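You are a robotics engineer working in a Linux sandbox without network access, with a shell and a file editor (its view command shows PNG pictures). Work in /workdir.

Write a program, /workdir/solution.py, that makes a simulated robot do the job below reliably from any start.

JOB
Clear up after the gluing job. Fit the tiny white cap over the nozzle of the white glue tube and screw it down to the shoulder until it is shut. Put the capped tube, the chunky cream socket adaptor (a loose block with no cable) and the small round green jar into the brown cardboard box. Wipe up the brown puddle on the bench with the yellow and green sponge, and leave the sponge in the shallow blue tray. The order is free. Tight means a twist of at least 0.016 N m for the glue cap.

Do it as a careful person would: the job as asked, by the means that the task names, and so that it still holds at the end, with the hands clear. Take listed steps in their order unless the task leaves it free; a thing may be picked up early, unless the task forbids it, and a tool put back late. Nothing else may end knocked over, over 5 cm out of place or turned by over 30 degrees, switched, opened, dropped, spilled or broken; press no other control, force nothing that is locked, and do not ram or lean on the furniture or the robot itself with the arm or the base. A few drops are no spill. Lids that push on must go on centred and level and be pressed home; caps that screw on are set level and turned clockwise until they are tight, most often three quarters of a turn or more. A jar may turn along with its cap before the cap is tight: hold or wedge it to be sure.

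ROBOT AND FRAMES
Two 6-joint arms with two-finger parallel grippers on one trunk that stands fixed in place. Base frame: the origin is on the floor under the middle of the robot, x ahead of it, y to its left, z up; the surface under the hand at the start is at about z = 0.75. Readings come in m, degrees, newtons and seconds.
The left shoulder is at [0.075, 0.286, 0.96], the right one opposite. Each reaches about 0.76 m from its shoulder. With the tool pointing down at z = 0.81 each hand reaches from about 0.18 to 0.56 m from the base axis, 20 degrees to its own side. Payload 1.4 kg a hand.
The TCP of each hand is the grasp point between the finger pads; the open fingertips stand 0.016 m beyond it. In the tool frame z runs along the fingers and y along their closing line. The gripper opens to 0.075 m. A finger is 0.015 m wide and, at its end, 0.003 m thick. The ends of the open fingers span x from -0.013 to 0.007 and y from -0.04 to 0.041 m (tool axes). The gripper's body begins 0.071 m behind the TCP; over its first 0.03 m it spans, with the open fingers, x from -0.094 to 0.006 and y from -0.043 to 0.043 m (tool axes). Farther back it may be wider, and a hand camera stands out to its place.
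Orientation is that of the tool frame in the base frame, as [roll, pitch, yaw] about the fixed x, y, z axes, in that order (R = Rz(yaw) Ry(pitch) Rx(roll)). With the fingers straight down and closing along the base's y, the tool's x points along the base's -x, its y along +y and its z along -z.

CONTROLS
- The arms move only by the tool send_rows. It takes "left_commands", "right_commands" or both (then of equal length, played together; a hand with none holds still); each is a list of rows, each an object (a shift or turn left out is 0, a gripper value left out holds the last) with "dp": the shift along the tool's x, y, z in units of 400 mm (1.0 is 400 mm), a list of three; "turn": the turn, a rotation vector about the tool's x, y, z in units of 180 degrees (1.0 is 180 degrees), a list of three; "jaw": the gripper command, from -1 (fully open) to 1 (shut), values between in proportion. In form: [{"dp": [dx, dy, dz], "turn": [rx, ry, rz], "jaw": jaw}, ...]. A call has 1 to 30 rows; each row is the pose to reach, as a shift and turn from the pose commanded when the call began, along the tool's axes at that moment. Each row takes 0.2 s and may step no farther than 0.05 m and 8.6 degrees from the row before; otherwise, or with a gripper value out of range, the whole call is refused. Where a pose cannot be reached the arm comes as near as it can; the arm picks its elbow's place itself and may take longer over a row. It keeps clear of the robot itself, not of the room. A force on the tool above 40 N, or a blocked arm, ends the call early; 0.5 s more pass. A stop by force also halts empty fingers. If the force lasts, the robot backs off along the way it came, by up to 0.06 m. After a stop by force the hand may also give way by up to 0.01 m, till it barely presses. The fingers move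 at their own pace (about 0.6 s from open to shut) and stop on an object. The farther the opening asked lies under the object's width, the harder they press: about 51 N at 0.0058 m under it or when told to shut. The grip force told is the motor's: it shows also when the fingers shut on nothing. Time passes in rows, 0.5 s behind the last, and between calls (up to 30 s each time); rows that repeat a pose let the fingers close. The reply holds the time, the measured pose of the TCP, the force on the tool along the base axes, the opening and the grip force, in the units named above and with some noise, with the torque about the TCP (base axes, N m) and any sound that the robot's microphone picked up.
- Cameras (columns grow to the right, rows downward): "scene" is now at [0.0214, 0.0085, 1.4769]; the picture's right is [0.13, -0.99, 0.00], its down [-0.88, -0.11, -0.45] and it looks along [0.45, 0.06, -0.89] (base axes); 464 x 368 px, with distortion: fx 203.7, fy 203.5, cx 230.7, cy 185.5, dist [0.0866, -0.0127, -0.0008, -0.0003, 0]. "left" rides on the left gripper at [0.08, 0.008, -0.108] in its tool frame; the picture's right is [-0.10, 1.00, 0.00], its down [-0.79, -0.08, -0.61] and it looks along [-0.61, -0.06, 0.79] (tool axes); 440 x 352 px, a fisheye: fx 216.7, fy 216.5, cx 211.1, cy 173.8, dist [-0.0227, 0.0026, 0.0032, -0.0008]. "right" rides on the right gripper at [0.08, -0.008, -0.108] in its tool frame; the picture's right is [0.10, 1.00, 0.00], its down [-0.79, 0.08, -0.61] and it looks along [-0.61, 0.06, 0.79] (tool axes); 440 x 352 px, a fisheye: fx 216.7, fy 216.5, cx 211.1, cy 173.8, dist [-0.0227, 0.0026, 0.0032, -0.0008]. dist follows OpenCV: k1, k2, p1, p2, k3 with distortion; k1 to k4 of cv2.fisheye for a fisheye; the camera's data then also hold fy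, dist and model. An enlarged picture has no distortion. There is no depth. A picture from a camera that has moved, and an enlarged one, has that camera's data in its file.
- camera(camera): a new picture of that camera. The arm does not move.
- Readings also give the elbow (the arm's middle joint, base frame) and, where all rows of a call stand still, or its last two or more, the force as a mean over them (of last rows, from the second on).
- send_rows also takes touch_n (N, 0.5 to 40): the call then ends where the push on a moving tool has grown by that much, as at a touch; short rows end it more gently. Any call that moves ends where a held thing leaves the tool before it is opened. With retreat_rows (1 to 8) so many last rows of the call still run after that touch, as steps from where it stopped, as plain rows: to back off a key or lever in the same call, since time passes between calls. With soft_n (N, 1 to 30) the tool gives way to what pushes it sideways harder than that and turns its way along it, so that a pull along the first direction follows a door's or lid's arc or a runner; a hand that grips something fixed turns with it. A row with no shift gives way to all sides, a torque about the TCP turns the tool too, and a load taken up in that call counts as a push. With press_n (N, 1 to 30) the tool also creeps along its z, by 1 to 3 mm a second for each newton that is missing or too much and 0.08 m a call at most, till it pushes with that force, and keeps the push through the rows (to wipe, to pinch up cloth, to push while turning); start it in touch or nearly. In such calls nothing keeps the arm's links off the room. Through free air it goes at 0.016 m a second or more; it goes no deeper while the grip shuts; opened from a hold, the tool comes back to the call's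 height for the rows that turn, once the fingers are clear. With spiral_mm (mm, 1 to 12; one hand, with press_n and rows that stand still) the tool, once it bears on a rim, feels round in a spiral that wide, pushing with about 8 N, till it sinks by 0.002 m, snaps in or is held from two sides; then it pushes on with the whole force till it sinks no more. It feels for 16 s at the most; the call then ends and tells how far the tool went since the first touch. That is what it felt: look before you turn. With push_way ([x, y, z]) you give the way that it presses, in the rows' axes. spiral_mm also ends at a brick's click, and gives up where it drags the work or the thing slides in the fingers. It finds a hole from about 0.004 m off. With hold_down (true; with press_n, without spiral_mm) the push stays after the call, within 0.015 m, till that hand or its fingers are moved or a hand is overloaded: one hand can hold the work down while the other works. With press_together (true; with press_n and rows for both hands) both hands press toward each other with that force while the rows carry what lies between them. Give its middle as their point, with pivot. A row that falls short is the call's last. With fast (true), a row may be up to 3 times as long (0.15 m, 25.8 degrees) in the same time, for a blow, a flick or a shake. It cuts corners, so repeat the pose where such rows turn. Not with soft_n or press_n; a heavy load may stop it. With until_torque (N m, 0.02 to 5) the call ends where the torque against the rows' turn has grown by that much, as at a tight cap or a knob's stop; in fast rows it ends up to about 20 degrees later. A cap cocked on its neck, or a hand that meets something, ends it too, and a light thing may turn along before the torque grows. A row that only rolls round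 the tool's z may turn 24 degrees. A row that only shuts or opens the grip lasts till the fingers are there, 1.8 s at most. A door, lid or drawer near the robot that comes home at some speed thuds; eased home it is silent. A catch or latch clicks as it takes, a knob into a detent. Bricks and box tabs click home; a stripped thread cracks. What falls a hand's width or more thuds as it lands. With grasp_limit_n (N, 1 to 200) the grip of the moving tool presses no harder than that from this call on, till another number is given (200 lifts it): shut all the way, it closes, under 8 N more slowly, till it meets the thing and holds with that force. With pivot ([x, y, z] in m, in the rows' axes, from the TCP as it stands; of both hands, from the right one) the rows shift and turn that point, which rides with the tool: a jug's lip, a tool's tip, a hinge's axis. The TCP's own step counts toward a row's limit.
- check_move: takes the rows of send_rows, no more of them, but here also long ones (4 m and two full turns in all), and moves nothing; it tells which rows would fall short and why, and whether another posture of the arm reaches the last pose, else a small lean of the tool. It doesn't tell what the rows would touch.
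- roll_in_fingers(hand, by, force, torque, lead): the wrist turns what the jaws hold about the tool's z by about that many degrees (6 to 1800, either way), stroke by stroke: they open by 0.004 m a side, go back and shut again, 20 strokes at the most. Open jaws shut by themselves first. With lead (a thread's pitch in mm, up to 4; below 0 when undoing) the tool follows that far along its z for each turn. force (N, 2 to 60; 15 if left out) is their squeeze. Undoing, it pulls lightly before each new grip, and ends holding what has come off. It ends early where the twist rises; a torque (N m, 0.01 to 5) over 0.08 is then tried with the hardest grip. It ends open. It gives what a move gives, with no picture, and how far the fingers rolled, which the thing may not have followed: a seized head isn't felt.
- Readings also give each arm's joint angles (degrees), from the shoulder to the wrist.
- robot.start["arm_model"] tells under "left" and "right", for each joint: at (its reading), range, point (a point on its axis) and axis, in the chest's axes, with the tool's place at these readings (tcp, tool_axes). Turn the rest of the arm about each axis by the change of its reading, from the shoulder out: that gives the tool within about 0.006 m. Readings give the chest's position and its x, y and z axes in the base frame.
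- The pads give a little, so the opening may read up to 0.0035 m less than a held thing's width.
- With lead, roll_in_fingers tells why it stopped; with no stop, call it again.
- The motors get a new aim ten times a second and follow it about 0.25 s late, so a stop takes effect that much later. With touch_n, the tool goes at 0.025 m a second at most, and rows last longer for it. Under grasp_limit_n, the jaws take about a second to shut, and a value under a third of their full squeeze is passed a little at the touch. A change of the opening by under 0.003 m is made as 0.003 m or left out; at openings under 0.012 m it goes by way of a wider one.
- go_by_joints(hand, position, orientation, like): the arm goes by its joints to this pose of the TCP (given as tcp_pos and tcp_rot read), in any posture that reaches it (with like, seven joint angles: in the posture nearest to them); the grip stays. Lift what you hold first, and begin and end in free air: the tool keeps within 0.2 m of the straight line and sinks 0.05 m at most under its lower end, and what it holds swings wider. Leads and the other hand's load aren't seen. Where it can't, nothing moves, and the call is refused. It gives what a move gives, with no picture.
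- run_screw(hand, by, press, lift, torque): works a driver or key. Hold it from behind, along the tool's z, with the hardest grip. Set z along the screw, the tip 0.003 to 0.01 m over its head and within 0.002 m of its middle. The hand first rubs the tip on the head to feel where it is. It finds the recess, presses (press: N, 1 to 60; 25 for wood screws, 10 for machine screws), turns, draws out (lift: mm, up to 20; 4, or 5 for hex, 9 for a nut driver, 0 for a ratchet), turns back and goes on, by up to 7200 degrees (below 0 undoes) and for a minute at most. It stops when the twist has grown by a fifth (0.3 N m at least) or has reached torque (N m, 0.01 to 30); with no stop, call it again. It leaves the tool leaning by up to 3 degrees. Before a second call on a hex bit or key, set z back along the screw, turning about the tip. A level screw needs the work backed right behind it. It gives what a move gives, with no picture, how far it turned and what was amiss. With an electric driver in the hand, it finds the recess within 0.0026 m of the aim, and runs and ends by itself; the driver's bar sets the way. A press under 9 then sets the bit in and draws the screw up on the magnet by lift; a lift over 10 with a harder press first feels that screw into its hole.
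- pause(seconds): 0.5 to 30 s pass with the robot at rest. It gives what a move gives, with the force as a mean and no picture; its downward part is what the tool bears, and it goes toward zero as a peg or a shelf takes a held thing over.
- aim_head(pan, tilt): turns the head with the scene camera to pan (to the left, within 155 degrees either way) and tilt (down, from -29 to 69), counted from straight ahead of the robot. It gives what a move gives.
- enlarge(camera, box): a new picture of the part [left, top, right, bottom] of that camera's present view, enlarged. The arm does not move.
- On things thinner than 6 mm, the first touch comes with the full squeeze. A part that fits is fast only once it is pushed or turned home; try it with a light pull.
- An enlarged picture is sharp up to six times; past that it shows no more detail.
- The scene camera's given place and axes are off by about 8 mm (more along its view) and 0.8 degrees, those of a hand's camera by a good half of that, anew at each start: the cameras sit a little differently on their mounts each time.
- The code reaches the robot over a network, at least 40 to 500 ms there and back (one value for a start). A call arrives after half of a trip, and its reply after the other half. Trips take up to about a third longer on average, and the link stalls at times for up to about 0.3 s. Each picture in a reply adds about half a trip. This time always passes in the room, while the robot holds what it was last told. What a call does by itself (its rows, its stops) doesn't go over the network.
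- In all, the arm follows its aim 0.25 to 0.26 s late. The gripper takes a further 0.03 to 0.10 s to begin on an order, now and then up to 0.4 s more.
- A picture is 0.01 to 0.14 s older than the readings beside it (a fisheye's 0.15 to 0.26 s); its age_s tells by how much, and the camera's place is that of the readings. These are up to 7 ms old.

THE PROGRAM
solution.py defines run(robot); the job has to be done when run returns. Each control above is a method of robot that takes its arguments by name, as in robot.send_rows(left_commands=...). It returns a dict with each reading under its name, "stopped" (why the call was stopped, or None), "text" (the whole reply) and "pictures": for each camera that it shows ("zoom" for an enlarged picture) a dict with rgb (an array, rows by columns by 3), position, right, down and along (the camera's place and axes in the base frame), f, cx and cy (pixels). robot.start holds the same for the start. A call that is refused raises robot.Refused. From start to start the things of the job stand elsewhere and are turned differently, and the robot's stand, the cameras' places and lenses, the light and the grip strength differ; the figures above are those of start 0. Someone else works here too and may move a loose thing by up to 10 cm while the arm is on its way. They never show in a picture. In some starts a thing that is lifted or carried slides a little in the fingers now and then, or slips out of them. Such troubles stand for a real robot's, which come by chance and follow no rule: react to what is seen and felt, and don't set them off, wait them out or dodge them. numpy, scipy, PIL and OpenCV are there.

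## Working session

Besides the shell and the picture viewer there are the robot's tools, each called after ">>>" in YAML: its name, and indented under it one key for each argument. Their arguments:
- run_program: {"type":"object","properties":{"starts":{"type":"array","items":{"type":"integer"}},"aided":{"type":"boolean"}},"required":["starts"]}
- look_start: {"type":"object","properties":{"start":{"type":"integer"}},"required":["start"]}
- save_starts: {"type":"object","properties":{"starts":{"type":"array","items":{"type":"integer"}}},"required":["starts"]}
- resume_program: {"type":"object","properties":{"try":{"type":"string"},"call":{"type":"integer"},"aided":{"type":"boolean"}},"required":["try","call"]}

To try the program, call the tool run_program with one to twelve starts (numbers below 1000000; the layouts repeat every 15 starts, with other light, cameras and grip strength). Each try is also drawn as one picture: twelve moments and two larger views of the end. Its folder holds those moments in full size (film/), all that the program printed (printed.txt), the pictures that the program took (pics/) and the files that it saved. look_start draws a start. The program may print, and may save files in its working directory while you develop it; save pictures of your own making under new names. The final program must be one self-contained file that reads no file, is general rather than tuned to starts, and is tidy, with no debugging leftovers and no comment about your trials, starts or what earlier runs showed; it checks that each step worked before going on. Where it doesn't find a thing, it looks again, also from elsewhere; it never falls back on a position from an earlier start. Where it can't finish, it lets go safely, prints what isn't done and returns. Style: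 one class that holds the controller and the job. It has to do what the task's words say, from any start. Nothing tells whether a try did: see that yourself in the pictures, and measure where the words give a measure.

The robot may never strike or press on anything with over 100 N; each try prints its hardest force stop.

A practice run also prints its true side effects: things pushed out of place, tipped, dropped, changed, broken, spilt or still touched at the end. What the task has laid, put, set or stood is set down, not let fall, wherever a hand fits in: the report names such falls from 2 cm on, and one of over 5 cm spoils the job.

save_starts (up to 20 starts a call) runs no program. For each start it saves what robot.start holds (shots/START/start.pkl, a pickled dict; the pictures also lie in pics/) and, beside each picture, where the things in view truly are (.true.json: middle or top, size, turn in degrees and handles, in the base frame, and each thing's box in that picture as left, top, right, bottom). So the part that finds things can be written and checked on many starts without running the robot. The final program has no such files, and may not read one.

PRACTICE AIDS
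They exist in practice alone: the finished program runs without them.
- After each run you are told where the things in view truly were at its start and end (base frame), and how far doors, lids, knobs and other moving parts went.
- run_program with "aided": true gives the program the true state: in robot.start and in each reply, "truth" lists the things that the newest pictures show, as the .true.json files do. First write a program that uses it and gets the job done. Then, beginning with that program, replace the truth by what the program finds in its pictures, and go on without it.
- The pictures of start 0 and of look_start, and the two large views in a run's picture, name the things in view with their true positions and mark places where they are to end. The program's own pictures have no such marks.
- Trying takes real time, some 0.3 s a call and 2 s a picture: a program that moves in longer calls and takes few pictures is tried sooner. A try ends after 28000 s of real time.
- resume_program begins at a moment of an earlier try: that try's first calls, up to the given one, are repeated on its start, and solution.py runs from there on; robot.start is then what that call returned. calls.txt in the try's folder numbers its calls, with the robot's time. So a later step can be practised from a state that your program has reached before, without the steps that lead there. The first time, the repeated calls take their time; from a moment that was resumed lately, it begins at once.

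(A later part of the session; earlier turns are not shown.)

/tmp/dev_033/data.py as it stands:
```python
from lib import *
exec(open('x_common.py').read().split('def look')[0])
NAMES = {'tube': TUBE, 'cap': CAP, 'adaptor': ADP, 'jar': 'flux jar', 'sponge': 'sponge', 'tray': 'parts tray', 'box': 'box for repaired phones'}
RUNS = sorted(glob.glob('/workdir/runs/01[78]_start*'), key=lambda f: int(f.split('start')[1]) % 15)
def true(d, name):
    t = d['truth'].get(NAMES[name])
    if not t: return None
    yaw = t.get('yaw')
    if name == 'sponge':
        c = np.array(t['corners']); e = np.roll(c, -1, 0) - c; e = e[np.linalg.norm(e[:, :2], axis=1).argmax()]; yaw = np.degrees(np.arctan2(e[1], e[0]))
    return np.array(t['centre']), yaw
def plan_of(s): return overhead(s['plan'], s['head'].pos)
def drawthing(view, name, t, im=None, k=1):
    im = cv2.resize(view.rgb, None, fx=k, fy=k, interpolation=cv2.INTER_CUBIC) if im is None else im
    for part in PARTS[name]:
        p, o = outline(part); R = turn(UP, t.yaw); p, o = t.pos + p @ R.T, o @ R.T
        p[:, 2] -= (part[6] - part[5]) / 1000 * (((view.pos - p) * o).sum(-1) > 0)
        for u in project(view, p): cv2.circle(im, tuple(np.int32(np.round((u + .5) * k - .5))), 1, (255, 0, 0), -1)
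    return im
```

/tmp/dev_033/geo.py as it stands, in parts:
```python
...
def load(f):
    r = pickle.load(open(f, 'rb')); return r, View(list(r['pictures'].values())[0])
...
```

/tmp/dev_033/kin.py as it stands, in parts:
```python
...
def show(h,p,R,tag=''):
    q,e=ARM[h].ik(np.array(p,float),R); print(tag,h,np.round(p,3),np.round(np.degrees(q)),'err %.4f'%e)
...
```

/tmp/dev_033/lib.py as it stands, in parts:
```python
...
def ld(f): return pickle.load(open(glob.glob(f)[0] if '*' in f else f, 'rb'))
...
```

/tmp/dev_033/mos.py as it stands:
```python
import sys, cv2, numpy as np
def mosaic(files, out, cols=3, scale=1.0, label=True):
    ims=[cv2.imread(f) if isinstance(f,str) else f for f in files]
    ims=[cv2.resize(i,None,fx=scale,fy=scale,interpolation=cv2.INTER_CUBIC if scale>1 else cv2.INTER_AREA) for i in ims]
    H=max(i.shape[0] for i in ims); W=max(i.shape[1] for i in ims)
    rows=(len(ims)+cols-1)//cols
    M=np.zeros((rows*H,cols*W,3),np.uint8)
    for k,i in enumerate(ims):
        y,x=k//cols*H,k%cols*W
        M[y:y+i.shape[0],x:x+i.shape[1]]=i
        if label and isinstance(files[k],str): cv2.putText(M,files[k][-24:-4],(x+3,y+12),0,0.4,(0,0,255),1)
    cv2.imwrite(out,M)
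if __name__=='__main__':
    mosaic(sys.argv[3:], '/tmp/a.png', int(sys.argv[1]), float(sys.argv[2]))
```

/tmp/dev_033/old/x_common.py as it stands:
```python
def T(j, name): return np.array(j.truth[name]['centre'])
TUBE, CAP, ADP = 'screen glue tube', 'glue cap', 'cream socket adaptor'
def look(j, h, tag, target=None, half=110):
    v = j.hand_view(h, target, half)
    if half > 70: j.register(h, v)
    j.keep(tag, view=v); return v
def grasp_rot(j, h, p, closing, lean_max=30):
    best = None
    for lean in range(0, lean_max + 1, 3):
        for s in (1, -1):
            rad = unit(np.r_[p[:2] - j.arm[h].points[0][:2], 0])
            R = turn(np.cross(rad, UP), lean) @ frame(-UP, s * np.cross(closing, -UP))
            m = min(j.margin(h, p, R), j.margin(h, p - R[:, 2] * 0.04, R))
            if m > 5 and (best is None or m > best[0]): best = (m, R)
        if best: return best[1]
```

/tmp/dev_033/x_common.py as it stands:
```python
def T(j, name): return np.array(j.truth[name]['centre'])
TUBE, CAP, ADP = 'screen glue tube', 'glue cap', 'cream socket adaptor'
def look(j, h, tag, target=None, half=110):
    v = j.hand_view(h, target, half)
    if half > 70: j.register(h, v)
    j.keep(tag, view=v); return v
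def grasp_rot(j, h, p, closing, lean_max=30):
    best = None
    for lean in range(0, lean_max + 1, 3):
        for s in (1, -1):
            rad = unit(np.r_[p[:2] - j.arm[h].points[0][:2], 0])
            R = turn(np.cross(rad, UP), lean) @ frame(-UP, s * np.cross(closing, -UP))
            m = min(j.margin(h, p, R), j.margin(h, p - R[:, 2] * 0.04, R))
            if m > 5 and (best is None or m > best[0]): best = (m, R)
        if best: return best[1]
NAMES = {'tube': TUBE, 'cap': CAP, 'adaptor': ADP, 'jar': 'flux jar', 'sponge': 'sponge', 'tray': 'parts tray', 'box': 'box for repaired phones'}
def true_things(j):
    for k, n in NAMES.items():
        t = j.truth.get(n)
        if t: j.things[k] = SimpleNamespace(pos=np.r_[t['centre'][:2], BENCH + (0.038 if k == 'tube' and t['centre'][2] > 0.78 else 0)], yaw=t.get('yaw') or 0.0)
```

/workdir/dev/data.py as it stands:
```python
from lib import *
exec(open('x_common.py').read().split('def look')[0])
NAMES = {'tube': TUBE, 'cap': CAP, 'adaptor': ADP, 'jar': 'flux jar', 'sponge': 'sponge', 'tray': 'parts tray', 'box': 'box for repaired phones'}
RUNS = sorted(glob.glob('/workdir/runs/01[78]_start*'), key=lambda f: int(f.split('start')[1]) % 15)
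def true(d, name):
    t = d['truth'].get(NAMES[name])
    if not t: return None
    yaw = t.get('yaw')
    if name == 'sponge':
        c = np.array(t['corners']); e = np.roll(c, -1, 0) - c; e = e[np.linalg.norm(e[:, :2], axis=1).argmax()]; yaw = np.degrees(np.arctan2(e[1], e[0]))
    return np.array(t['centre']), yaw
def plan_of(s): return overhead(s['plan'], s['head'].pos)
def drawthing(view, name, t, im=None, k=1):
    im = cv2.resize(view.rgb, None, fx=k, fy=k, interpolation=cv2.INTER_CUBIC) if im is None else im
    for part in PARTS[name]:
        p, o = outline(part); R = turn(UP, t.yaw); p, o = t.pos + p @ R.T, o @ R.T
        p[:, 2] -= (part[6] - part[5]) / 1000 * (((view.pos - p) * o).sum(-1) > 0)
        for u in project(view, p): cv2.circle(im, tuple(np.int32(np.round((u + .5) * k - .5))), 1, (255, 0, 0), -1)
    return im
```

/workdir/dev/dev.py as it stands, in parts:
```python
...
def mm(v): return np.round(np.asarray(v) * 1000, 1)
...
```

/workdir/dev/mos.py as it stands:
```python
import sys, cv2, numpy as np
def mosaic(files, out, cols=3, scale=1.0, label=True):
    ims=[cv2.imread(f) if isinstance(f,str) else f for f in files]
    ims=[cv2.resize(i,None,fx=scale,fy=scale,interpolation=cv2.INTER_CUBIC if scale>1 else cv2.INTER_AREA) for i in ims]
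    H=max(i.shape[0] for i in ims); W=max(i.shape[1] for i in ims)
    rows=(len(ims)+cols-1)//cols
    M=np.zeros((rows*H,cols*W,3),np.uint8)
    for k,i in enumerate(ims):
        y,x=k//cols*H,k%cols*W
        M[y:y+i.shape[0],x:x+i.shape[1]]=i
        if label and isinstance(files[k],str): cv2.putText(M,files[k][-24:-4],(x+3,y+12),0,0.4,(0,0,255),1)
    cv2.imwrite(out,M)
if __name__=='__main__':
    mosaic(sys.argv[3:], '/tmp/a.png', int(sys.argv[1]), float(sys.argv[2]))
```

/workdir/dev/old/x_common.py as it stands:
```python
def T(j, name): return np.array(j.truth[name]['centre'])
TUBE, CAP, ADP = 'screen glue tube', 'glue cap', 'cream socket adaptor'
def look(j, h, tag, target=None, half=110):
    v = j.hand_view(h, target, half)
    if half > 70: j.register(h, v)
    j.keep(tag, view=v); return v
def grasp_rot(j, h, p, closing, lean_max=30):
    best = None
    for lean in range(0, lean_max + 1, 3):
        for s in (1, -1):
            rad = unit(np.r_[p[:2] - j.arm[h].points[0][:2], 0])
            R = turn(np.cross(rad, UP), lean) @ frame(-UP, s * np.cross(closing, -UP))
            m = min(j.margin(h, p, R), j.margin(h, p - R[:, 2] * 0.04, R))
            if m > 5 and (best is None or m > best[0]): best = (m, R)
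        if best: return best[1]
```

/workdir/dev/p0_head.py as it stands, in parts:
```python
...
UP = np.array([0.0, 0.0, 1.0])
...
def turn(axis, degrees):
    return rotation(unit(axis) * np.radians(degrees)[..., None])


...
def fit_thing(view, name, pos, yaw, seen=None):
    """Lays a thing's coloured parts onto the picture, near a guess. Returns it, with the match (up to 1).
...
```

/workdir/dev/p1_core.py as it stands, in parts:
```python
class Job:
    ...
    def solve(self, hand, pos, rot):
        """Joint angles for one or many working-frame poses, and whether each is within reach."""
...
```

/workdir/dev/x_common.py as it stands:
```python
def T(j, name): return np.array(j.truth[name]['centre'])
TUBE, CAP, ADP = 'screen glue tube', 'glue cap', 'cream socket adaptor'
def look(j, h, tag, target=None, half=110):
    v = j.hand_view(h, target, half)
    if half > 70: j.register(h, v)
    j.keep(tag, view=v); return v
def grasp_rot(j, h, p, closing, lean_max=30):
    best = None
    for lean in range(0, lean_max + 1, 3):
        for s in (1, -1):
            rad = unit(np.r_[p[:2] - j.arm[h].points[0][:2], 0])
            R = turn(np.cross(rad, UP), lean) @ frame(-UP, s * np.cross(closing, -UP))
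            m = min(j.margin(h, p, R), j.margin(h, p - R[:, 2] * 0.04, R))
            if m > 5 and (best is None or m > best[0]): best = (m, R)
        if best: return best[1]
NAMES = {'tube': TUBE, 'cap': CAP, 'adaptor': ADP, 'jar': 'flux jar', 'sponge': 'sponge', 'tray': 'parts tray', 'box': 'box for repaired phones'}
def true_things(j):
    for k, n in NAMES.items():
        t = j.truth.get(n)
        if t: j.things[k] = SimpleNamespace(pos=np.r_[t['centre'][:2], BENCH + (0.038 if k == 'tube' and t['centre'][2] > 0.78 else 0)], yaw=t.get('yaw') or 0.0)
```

```bash
cd /workdir/dev; python3 sm.py 035;  sed -n '/PICK left jar/,$p' ../runs/035_start12/log.txt | grep -v TEXT | cut -c1-160 | head -36
```

```text
035_start6 ('288', '464') R:spo R:tub q0.33 L:tub R:cap s1.7 s1.6 s1.7 s0.5 w7.3:50/7.9 w5.7:75/7.6 w6.4:75/7.0 w5.9:75/7.0 w6.6:75 w6.2:61* w6.6:4* w6.6:3* L:ada q0.36 L:jar | low {} | wet 0 packed [tube adaptor jar]
035_start9 ('343', '625') R:spo R:tub L:tub R:cap s0.4 s0.3 s1.1 s0.4 w6.5:50/6.5 w7.4:75 w6.3:75 w6.7:75 w7.0:75 w6.8:30* w6.1:3* w5.9:4* R:ada L:ada L:jar | low {'SHOULDER': 0.42} | wet 0 packed [tube adaptor jar]
035_start10 ('536', '788') R:spo R:tub q0.35 q0.25 L:tub R:cap s0.6 s0.1 s1.1 s0.8 w6.7:50/7.1 w4.6:75 w6.7:75 w6.4:75 w6.2:75 w6.7:26* w4.6:75 w6.2:4* w5.5:31*/7.2 w6.4:5* 
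    !!#348 [close_tube screw_cap screw_cap face_cap face_cap sight_tube fit_held] the tube or its cap is not seen where it should be
    L:tub w5.3:6* w5.3:29* w5.1:29* R:ada 
    !!#463 [<lambda> pack within_reach pick pick sight sight] the adaptor is not where it was
    L:ada moved[ 0.7 23.6 0. ] L:jar 
    !!#508 [<lambda> pack put_into travel glide play] the left hand stopped: stopped in row 4 (left hand): the held thing left the
    L:jar | low {'SHOULDER': 0.36} | wet 0 packed [tube adaptor jar]
035_start11 ('480', '662') R:spo R:tub L:tub R:cap s1.1 s0.3 s0.5 s0.5 w7.6:50/8.3 w7.2:75 w7.6:75 w7.0:75 w5.8:75 w6.6:22* w5.6:8* w5.6:6* L:ada L:jar | low {'SHOULDER': 0.48} | wet 0 packed [tube adaptor jar]
035_start12 ('447', '728') R:spo R:tub q0.39 L:tub R:cap s0.3 s1.9 s0.7 s0.5 w7.7:50/7.3 w7.4:75 w7.4:75 w6.7:75 w6.6:75 w6.2:25* w6.6:3* w6.1:7* R:ada L:ada L:jar(3.1) 
    !!#326 [<lambda> pack put_into put put] something is in the way under the jar
    L:jar(3.1) 
    !!#356 [<lambda> pack put_into put put] something is in the way under the jar
    L:jar(2.5) 
    !!#386 [<lambda> pack put_into put put] something is in the way under the jar
    L:jar(2.6) 
    !!#416 [<lambda> pack put_into put put] something is in the way under the jar
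    L:jar(2.6) 
    !!#447 [<lambda> pack put_into put put] something is in the way under the jar
    | low {'SHOULDER': 0.53} | wet 0 packed [tube adaptor]
035_start13 ('330', '494') R:spo R:tub q0.28 L:tub R:cap s0.8 s0.5 s1.2 s0.7 w6.5:50 w6.0:75 w6.0:75 w6.7:75 w7.2:75 w6.0:31* w6.2:4* w6.0:6* L:ada L:jar | low {'SHOULDER': 0.48} | wet 0 packed [tube adaptor jar]
PICK left jar cost 3.1 z [ 0.02 -0.14 -0.99] x [ 0.17 -0.98  0.14]
#314 485s send l 24 at [468.2   5.  854.1] F [-4.0, 3.0, -1.0] w 0.0646 0.1  
#315 486s send l 1 at [467.6   7.2 841.5] F [-10.4, 5.7, 0.1] w 0.0696 0.0  
  reg left 252 [  5.  -12.1   0.7] change [ 1.  -1.3  0.2] [0.  0.  0.1]
  sight jar [0.6 0.6 0. ] 0.0 q0.80
#317 488s send l 2 at [471.7   9.5 803.6] F [3.5, -2.3, 0.9] w 0.0696 0.1  
  reg left 160 [  3.8 -12.2   0.2] change [-1.2 -0.2 -0.5] [-0.2 -0.1 -0. ]
  sight jar [-0.1 -0.   0. ] 0.0 q0.68
#319 492s send l 4 at [472.5   8.2 774.1] F [-2.2, 0.9, 1.1] w 0.0696 0.0  
#320 494s send l 3 at [471.9   9.8 772.4] F [-3.3, 1.4, 0.9] w 0.0446 23.3  {'grasp_limit_n': 25}
#321 495s send l 3 at [469.8   9.5 794.6] F [-0.4, 0.2, -1.6] w 0.0446 23.7  
  truth jar [0.469, 0.021, 0.783] yaw 90.0 tilt 1 [0.771, 0.796]
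#322 500s send l 22 at [380.9 194.  865.1] F [1.3, -1.2, -1.0] w 0.0446 23.9  
#323 501s send l 1 at [377.8 195.  865.8] F [-4.7, 0.7, 0.1] w 0.0446 23.4  
  reg left False [  3.4 -10.9  -0.8] change [0. 0. 0.] [0. 0. 0.]
  sight box [-1.6  4.2  0. ] 0.3 q0.79
PUT left jar [409.8 217.  753. ] 220 cost 2.8
#325 505s send l 6 at [412.2 215.4 805.8] F [3.3, -1.8, 10.6] w 0.0446 23.7  
#326 506s send l 6 at [412.4 215.7 805. ] F [-0.3, -1.4, 13.7] w 0.0446 23.2  
SETBACK #326 ['<lambda>', 'pack', 'put_into', 'put', 'put'] something is in the way under the jar
#327 507s send r 1 at [ 217.6 -499.   999.2] F [-1.6, 1.3, -2.0] w 0.0646 0.1  
#328 509s send l 4 at [412.8 215.4 846. ] F [-4.0, 1.2, -1.9] w 0.0446 24.0  
#329 514s send l 22 at [422.  -39.  863.1] F [4.4, -2.7, 1.0] w 0.0446 23.0  
#330 515s send l 3 at [421.  -40.3 797.5] F [-2.9, 2.1, 1.6] w 0.0446 23.1  
  reg left 203 [  3.5 -12.   -0.1] change [-0.   0.9 -0.9] [-0.  -0.  -0.1]
PUT left jar [420. -40. 750.] 330 cost 0.3
#332 518s send l 2 at [420.8 -40.2 786.3] F [0.1, 0.5, 0.8] w 0.0446 23.3  
#333 519s send l 3 at [420.1 -40.1 773.4] F [0.6, -0.1, 1.9] w 0.0446 22.9  
#334 520s send l 3 at [419.3 -39.6 771.6] F [0.9, -1.3, 1.4] w 0.0557 0.1  
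#335 522s send l 5 at [417.8 -37.9 846. ] F [1.0, 0.9, -2.2] w 0.0557 0.0  
#336 523s send l 3 at [417.1 -36.5 884.7] F [-4.3, 3.3, -3.1] w 0.0557 0.1  
#337 529s send l 24 at [ 222.7  470.3 1003. ] F [2.1, 1.4, 1.9] w 0.0557 0.1  
#338 529s send l 1 at [ 221.1  469.7 1000. ] F [-2.3, -2.3, -1.8] w 0.0557 0.1  
#339 530s go_b l 0 at [ 221.2  469.9 1000. ] F [0.5, 0.1, 0.3] w 0.0557 0.0  
checkpoint 339
SURVEY #342 5s jar 419,-40 11 q0.88 spo 468,-351 89 q0.91 tra 467,-352 89 q0.83 box 348,179 69 q0.80 tub 324,140 337 q0.00 ada 339,223 160 q0.00 wet 0 packed ['
```

```bash
cd /workdir/runs/035_start12; ls film | tr '\n' ' '; grep 'PUT left jar' log.txt; python3 - <<'E'
import sys; sys.path.insert(0,'/workdir/dev')
from data import *
ims=[cv2.imread(f)[...,::-1] for f in sorted(glob.glob('film/*'))[-2:]]
print([i.shape for i in ims])
k=ld('k324_l.pkl'); im=drawthing(k['view'],'box',k['things']['box'],k=1)
s=ld('k342_survey.pkl'); 
show([cv2.resize(i,None,fx=520/i.shape[1],fy=520/i.shape[1]) for i in ims]+[im, np.ascontiguousarray(s['plan'][280:640,230:720])],2,1)
E
```

```text
00_0s.png 01_28s.png 02_65s.png 03_102s.png 04_127s.png 05_186s.png 06_230s.png 07_320s.png 08_395s.png 09_495s.png 10_684s.png 11_728s.png PUT left jar [409.8 217.  753. ] 220 cost 2.8
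PUT left jar [420. -40. 750.] 330 cost 0.3
PUT left jar [410.7 218.  753. ] 280 cost 2.8
PUT left jar [360. -80. 750.] 0 cost 0.3
PUT left jar [411.4 218.4 753. ] 280 cost 2.0
PUT left jar [320. -20. 750.] 0 cost 0.3
PUT left jar [411.9 220.8 753. ] 398 cost 2.0
PUT left jar [400. -20. 750.] 120 cost 0.3
PUT left jar [411.9 220.7 753. ] 98 cost 2.3Traceback (most recent call last):
  File "<stdin>", line 2, in <module>
  File "/workdir/dev/data.py", line 2, in <module>
    exec(open('x_common.py').read().split('def look')[0])
         ~~~~^^^^^^^^^^^^^^^
FileNotFoundError: [Errno 2] No such file or directory: 'x_common.py'
```

View /tmp/a.png

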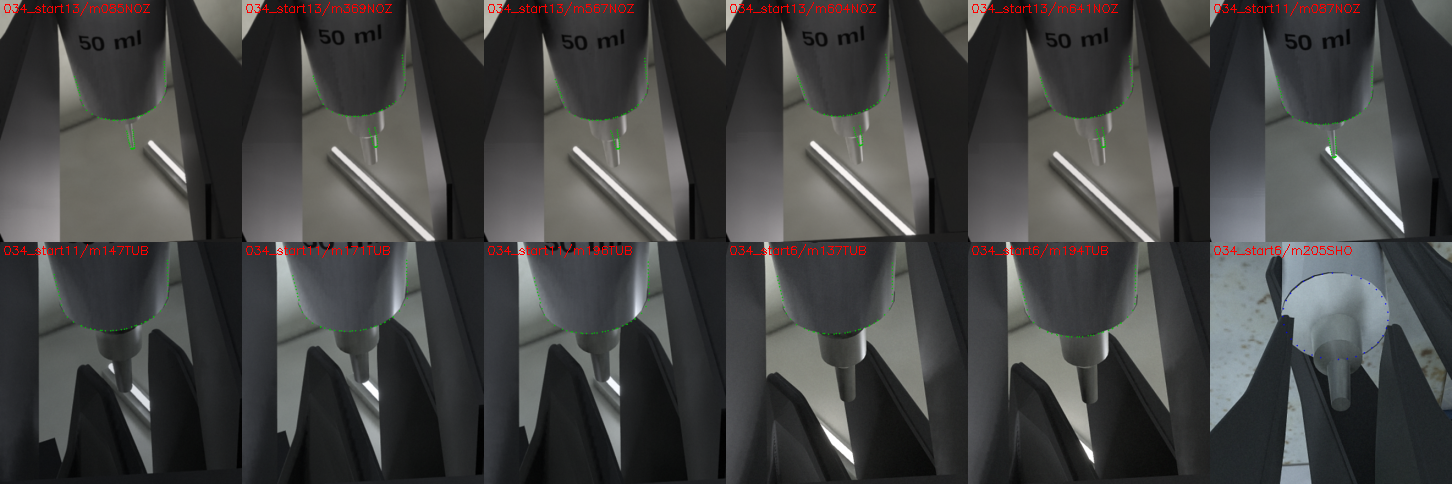

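```bash
cd /workdir/dev; cat > t11.py <<'E'
from data import *
d='/workdir/runs/035_start12/'
ims=[cv2.imread(f)[...,::-1] for f in sorted(glob.glob(d+'film/*'))[-1:]]
k=ld(d+'k324_l.pkl'); im=drawthing(k['view'],'box',k['things']['box'],k=1)
s=ld(d+'k342_survey.pkl'); pl=plan_of(s); P=pl.rgb.copy()
for n in ('box','adaptor','tube'): drawthing(pl,n,s['things'][n],P)
show([cv2.resize(i,None,fx=520/i.shape[1],fy=520/i.shape[1]) for i in ims]+[im, np.ascontiguousarray(P[280:640,230:720])],3,1)
E
python3 t11.py
```

```text
(no output)
```

View /tmp/a.png

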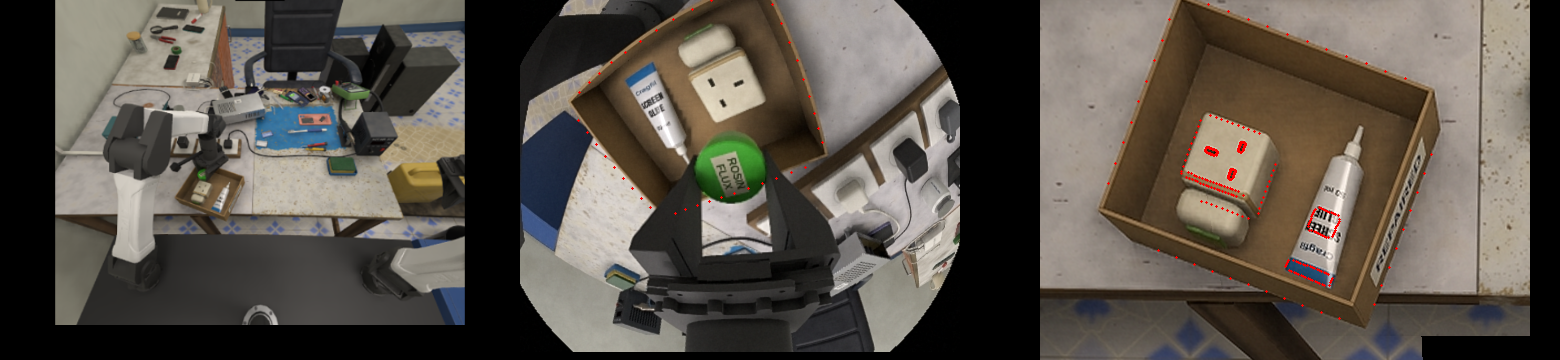

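```bash
cd /workdir/dev; cat > t11.py <<'E'
from data import *
import re
d='/workdir/runs/035_start12/'
L=open(d+'log.txt').read()
for m in re.finditer(r'PUT left jar \[(.*?)\] (\d+) cost 2.*\n.*at \[(.*?)\].*\n#(\d+).*at \[(.*?)\] F (.*?\])',L):
    n=int(m.group(4)); k=ld(d+'k%03d_l.pkl'%(n-2)); load=k['load']['left']
    R=turn(UP,float(m.group(2)))@load.rot; p=np.array(m.group(5).split(),float)/1000
    box=k['things']['box']; t=fit_thing(k['view'],'box',box.pos,box.yaw); B=turn(UP,t.yaw)
    loc=(p-t.pos)@B; Rl=B.T@R
    # tool x at which each finger's outer face meets the inner rim edges
    out=[]
    for axis,lim in ((0,0.097),(1,-0.082)):
        for y in (-0.028,0.028):
            A=np.array([[Rl[axis,0],Rl[axis,2]],[Rl[2,0],Rl[2,2]]]); b=np.array([lim-loc[axis]-Rl[axis,1]*y,0.06-loc[2]-Rl[2,1]*y])
            out.append(mm(np.linalg.solve(A,b)))
    print(mm(loc),Rl[:,0].round(2),m.group(6),*out)
E
python3 t11.py; for s in 6 9 10 11 12 13; do grep STROKE ../runs/035_start$s/log.txt | sed 's/.*tube [-0-9]*,[-0-9]*,\([0-9]*\) y[-0-9]* t\([0-9]*\).*/\1t\2/' | tr '\n' ' '; echo; done
```

```text
[ 53.6 -51.5  55. ] [0.33 0.93 0.14] [-0.3, -1.4, 13.7] [206.7  24.2] [50.9  2.1] [-41.3 -10.8] [-21.5  -8.1]
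[ 54.2 -45.7  50.4] [0.33 0.93 0.13] [-2.9, 0.5, 10.9] [205.7  16.8] [49.7 -3.4] [-46.9 -15.6] [-27.1 -13.3]
[ 54.2 -45.2  50.4] [0.33 0.93 0.13] [-6.6, 0.4, 13.3] [205.2  17.9] [49.5 -3.2] [-47.3 -15.9] [-27.5 -13.5]
[ 51.8 -46.8  50.8] [0.35 0.93 0.14] [-5.0, 0.6, 14.4] [201.8  18.4] [54.8 -1.3] [-46.5 -16.1] [-25.6 -12.5]
[ 54.3 -42.4  49. ] [0.34 0.93 0.14] [-6.2, 0.5, 11.8] [198.1  16. ] [48.6 -4.2] [-50.6 -18.3] [-30.1 -15.1]
839t6 840t6 841t5 842t5 843t5 843t5 841t7 840t8 
837t8 838t9 838t10 839t10 841t11 842t11 840t11 837t9 
847t6 847t7 849t7 849t7 850t7 849t6 845t7 835t8 819t10 802t11 841t6 840t6 834t8 
845t6 843t10 836t11 828t12 824t13 818t14 800t16 799t20 
842t7 842t8 841t9 841t8 841t8 840t7 837t8 835t7 
841t8 843t9 843t11 844t12 843t13 842t14 839t13 837t13 
```

```bash
cd /workdir/runs/035_start11; awk '/STROKE/{n++} n>=2 && n<=2' log.txt | grep -v TEXT | cut -c1-170 | sed -z 's/\n |/ |/g' | head -50; ls m*TUB.png | sed -n '5,30p' | tr '\n' ' '
```

```text
  STROKE False 75 w 7.2 40.9 0.07 link [-1.3 -1.2  1.4] nozzle [-29.5   0.2   4.2] cap 346,-190,905 y-27 t11 tube 341,-179,843 y120 t10
#153 260s send r 3 at [ 340.3 -182.7  915.8] F [3.6, 1.3, 1.2] w 0.0342 0.1  
#154 263s send r 11 at [ 341.7 -183.5  918.6] F [4.5, 1.7, 1.3] w 0.0342 0.1   |TUBE_BEL q0.86 1.2 0d |SHOULDER q0.49 0.4 0d
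#157 266s send r 1 at [ 341.  -185.4  918.2] F [3.8, 1.5, 1.0] w 0.0342 0.0  
#158 267s send r 1 at [ 340.6 -186.4  916.9] F [-3.7, -1.8, 1.0] w 0.034 0.1  
#159 268s send r 1 at [ 340.3 -186.2  914.7] F [0.9, 0.8, 2.4] w 0.034 0.0   |TUBE_BEL q0.91 0.1 0d |SHOULDER q0.51 1.2 0d
#162 271s send r 1 at [ 340.  -185.5  914. ] F [0.6, -1.5, 3.1] w 0.034 0.1  
#163 272s send r 1 at [ 340.1 -185.7  913.5] F [0.0, -1.2, 2.0] w 0.034 0.0  
#164 272s send r 1 at [ 339.8 -185.6  912.4] F [-2.6, -1.2, 1.0] w 0.034 0.0   |TUBE_BEL q0.91 0.1 0d |SHOULDER q0.51 1.0 0d
#167 275s send r 1 at [ 339.5 -185.6  910.8] F [-3.7, -2.1, 2.0] w 0.034 0.0  
#168 276s send r 1 at [ 339.5 -185.5  909.8] F [-4.6, -4.2, -0.4] w 0.034 0.1  
#169 277s send r 1 at [ 339.8 -185.8  910.7] F [3.5, 1.5, 1.0] w 0.0342 0.1  
#170 278s send r 1 at [ 339.6 -185.3  910.4] F [1.8, -1.8, 3.7] w 0.0342 0.1  
#171 279s send r 1 at [ 339.2 -185.6  910.2] F [-5.2, -3.7, 2.5] w 0.0342 0.0  
#172 280s send r 1 at [ 339.4 -185.3  910.5] F [3.3, 0.5, 0.9] w 0.034 0.0  
#173 281s send r 1 at [ 339.3 -185.4  910.1] F [-1.9, -1.1, 2.8] w 0.0342 0.0   |TUBE_BEL q0.89 0.1 0d |SHOULDER q0.51 0.0 0d
#176 284s send r 1 at [ 339.6 -185.6  909.1] F [-0.7, -2.6, 3.7] w 0.034 0.0  
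#177 285s send r 1 at [ 339.1 -184.9  907.3] F [-2.7, -2.7, 1.6] w 0.034 0.0  
#178 285s send r 1 at [ 339.2 -184.8  907.7] F [3.8, -0.7, 0.8] w 0.0342 0.0  
#179 286s send r 1 at [ 339.2 -184.8  907.2] F [-2.8, -2.5, 1.7] w 0.0342 0.1  
#180 287s send r 1 at [ 339.2 -184.6  907.5] F [2.1, -0.4, 0.1] w 0.034 0.1  
#181 288s send r 1 at [ 339.2 -184.6  907.5] F [1.8, 0.4, 1.3] w 0.034 0.0  
#182 289s send r 1 at [ 339.2 -184.6  907.5] F [1.5, 0.1, 0.3] w 0.034 0.0   |H None q0.39
#183 291s send r 3 at [ 342.  -181.5  907.4] F [2.5, -0.3, 1.1] w 0.0076 41.5  {'grasp_limit_n': 35}
#184 296s send r 11 at [ 341.6 -179.2  908.2] F [7.2, 1.6, 1.3] w 0.0076 40.6  {'until_torque': 0.07}
m148TUB.png m155TUB.png m160TUB.png m165TUB.png m174TUB.png m187TUB.png m196TUB.png m205TUB.png m214TUB.png m227TUB.png m236TUB.png m245TUB.png m254TUB.png m267TUB.png m276TUB.png m285TUB.png m294TUB.png m307TUB.png m316TUB.png m325TUB.png m334TUB.png m347TUB.png m356TUB.png m365TUB.png m374TUB.png m387TUB.png 
```

```bash
cd /workdir/runs/035_start11; python3 /workdir/dev/mos.py 4 0.8 m155TUB.png m165TUB.png m174TUB.png m254TUB.png m156SHO.png m166SHO.png m175SHO.png m255SHO.png
```

```text
(no output)
```

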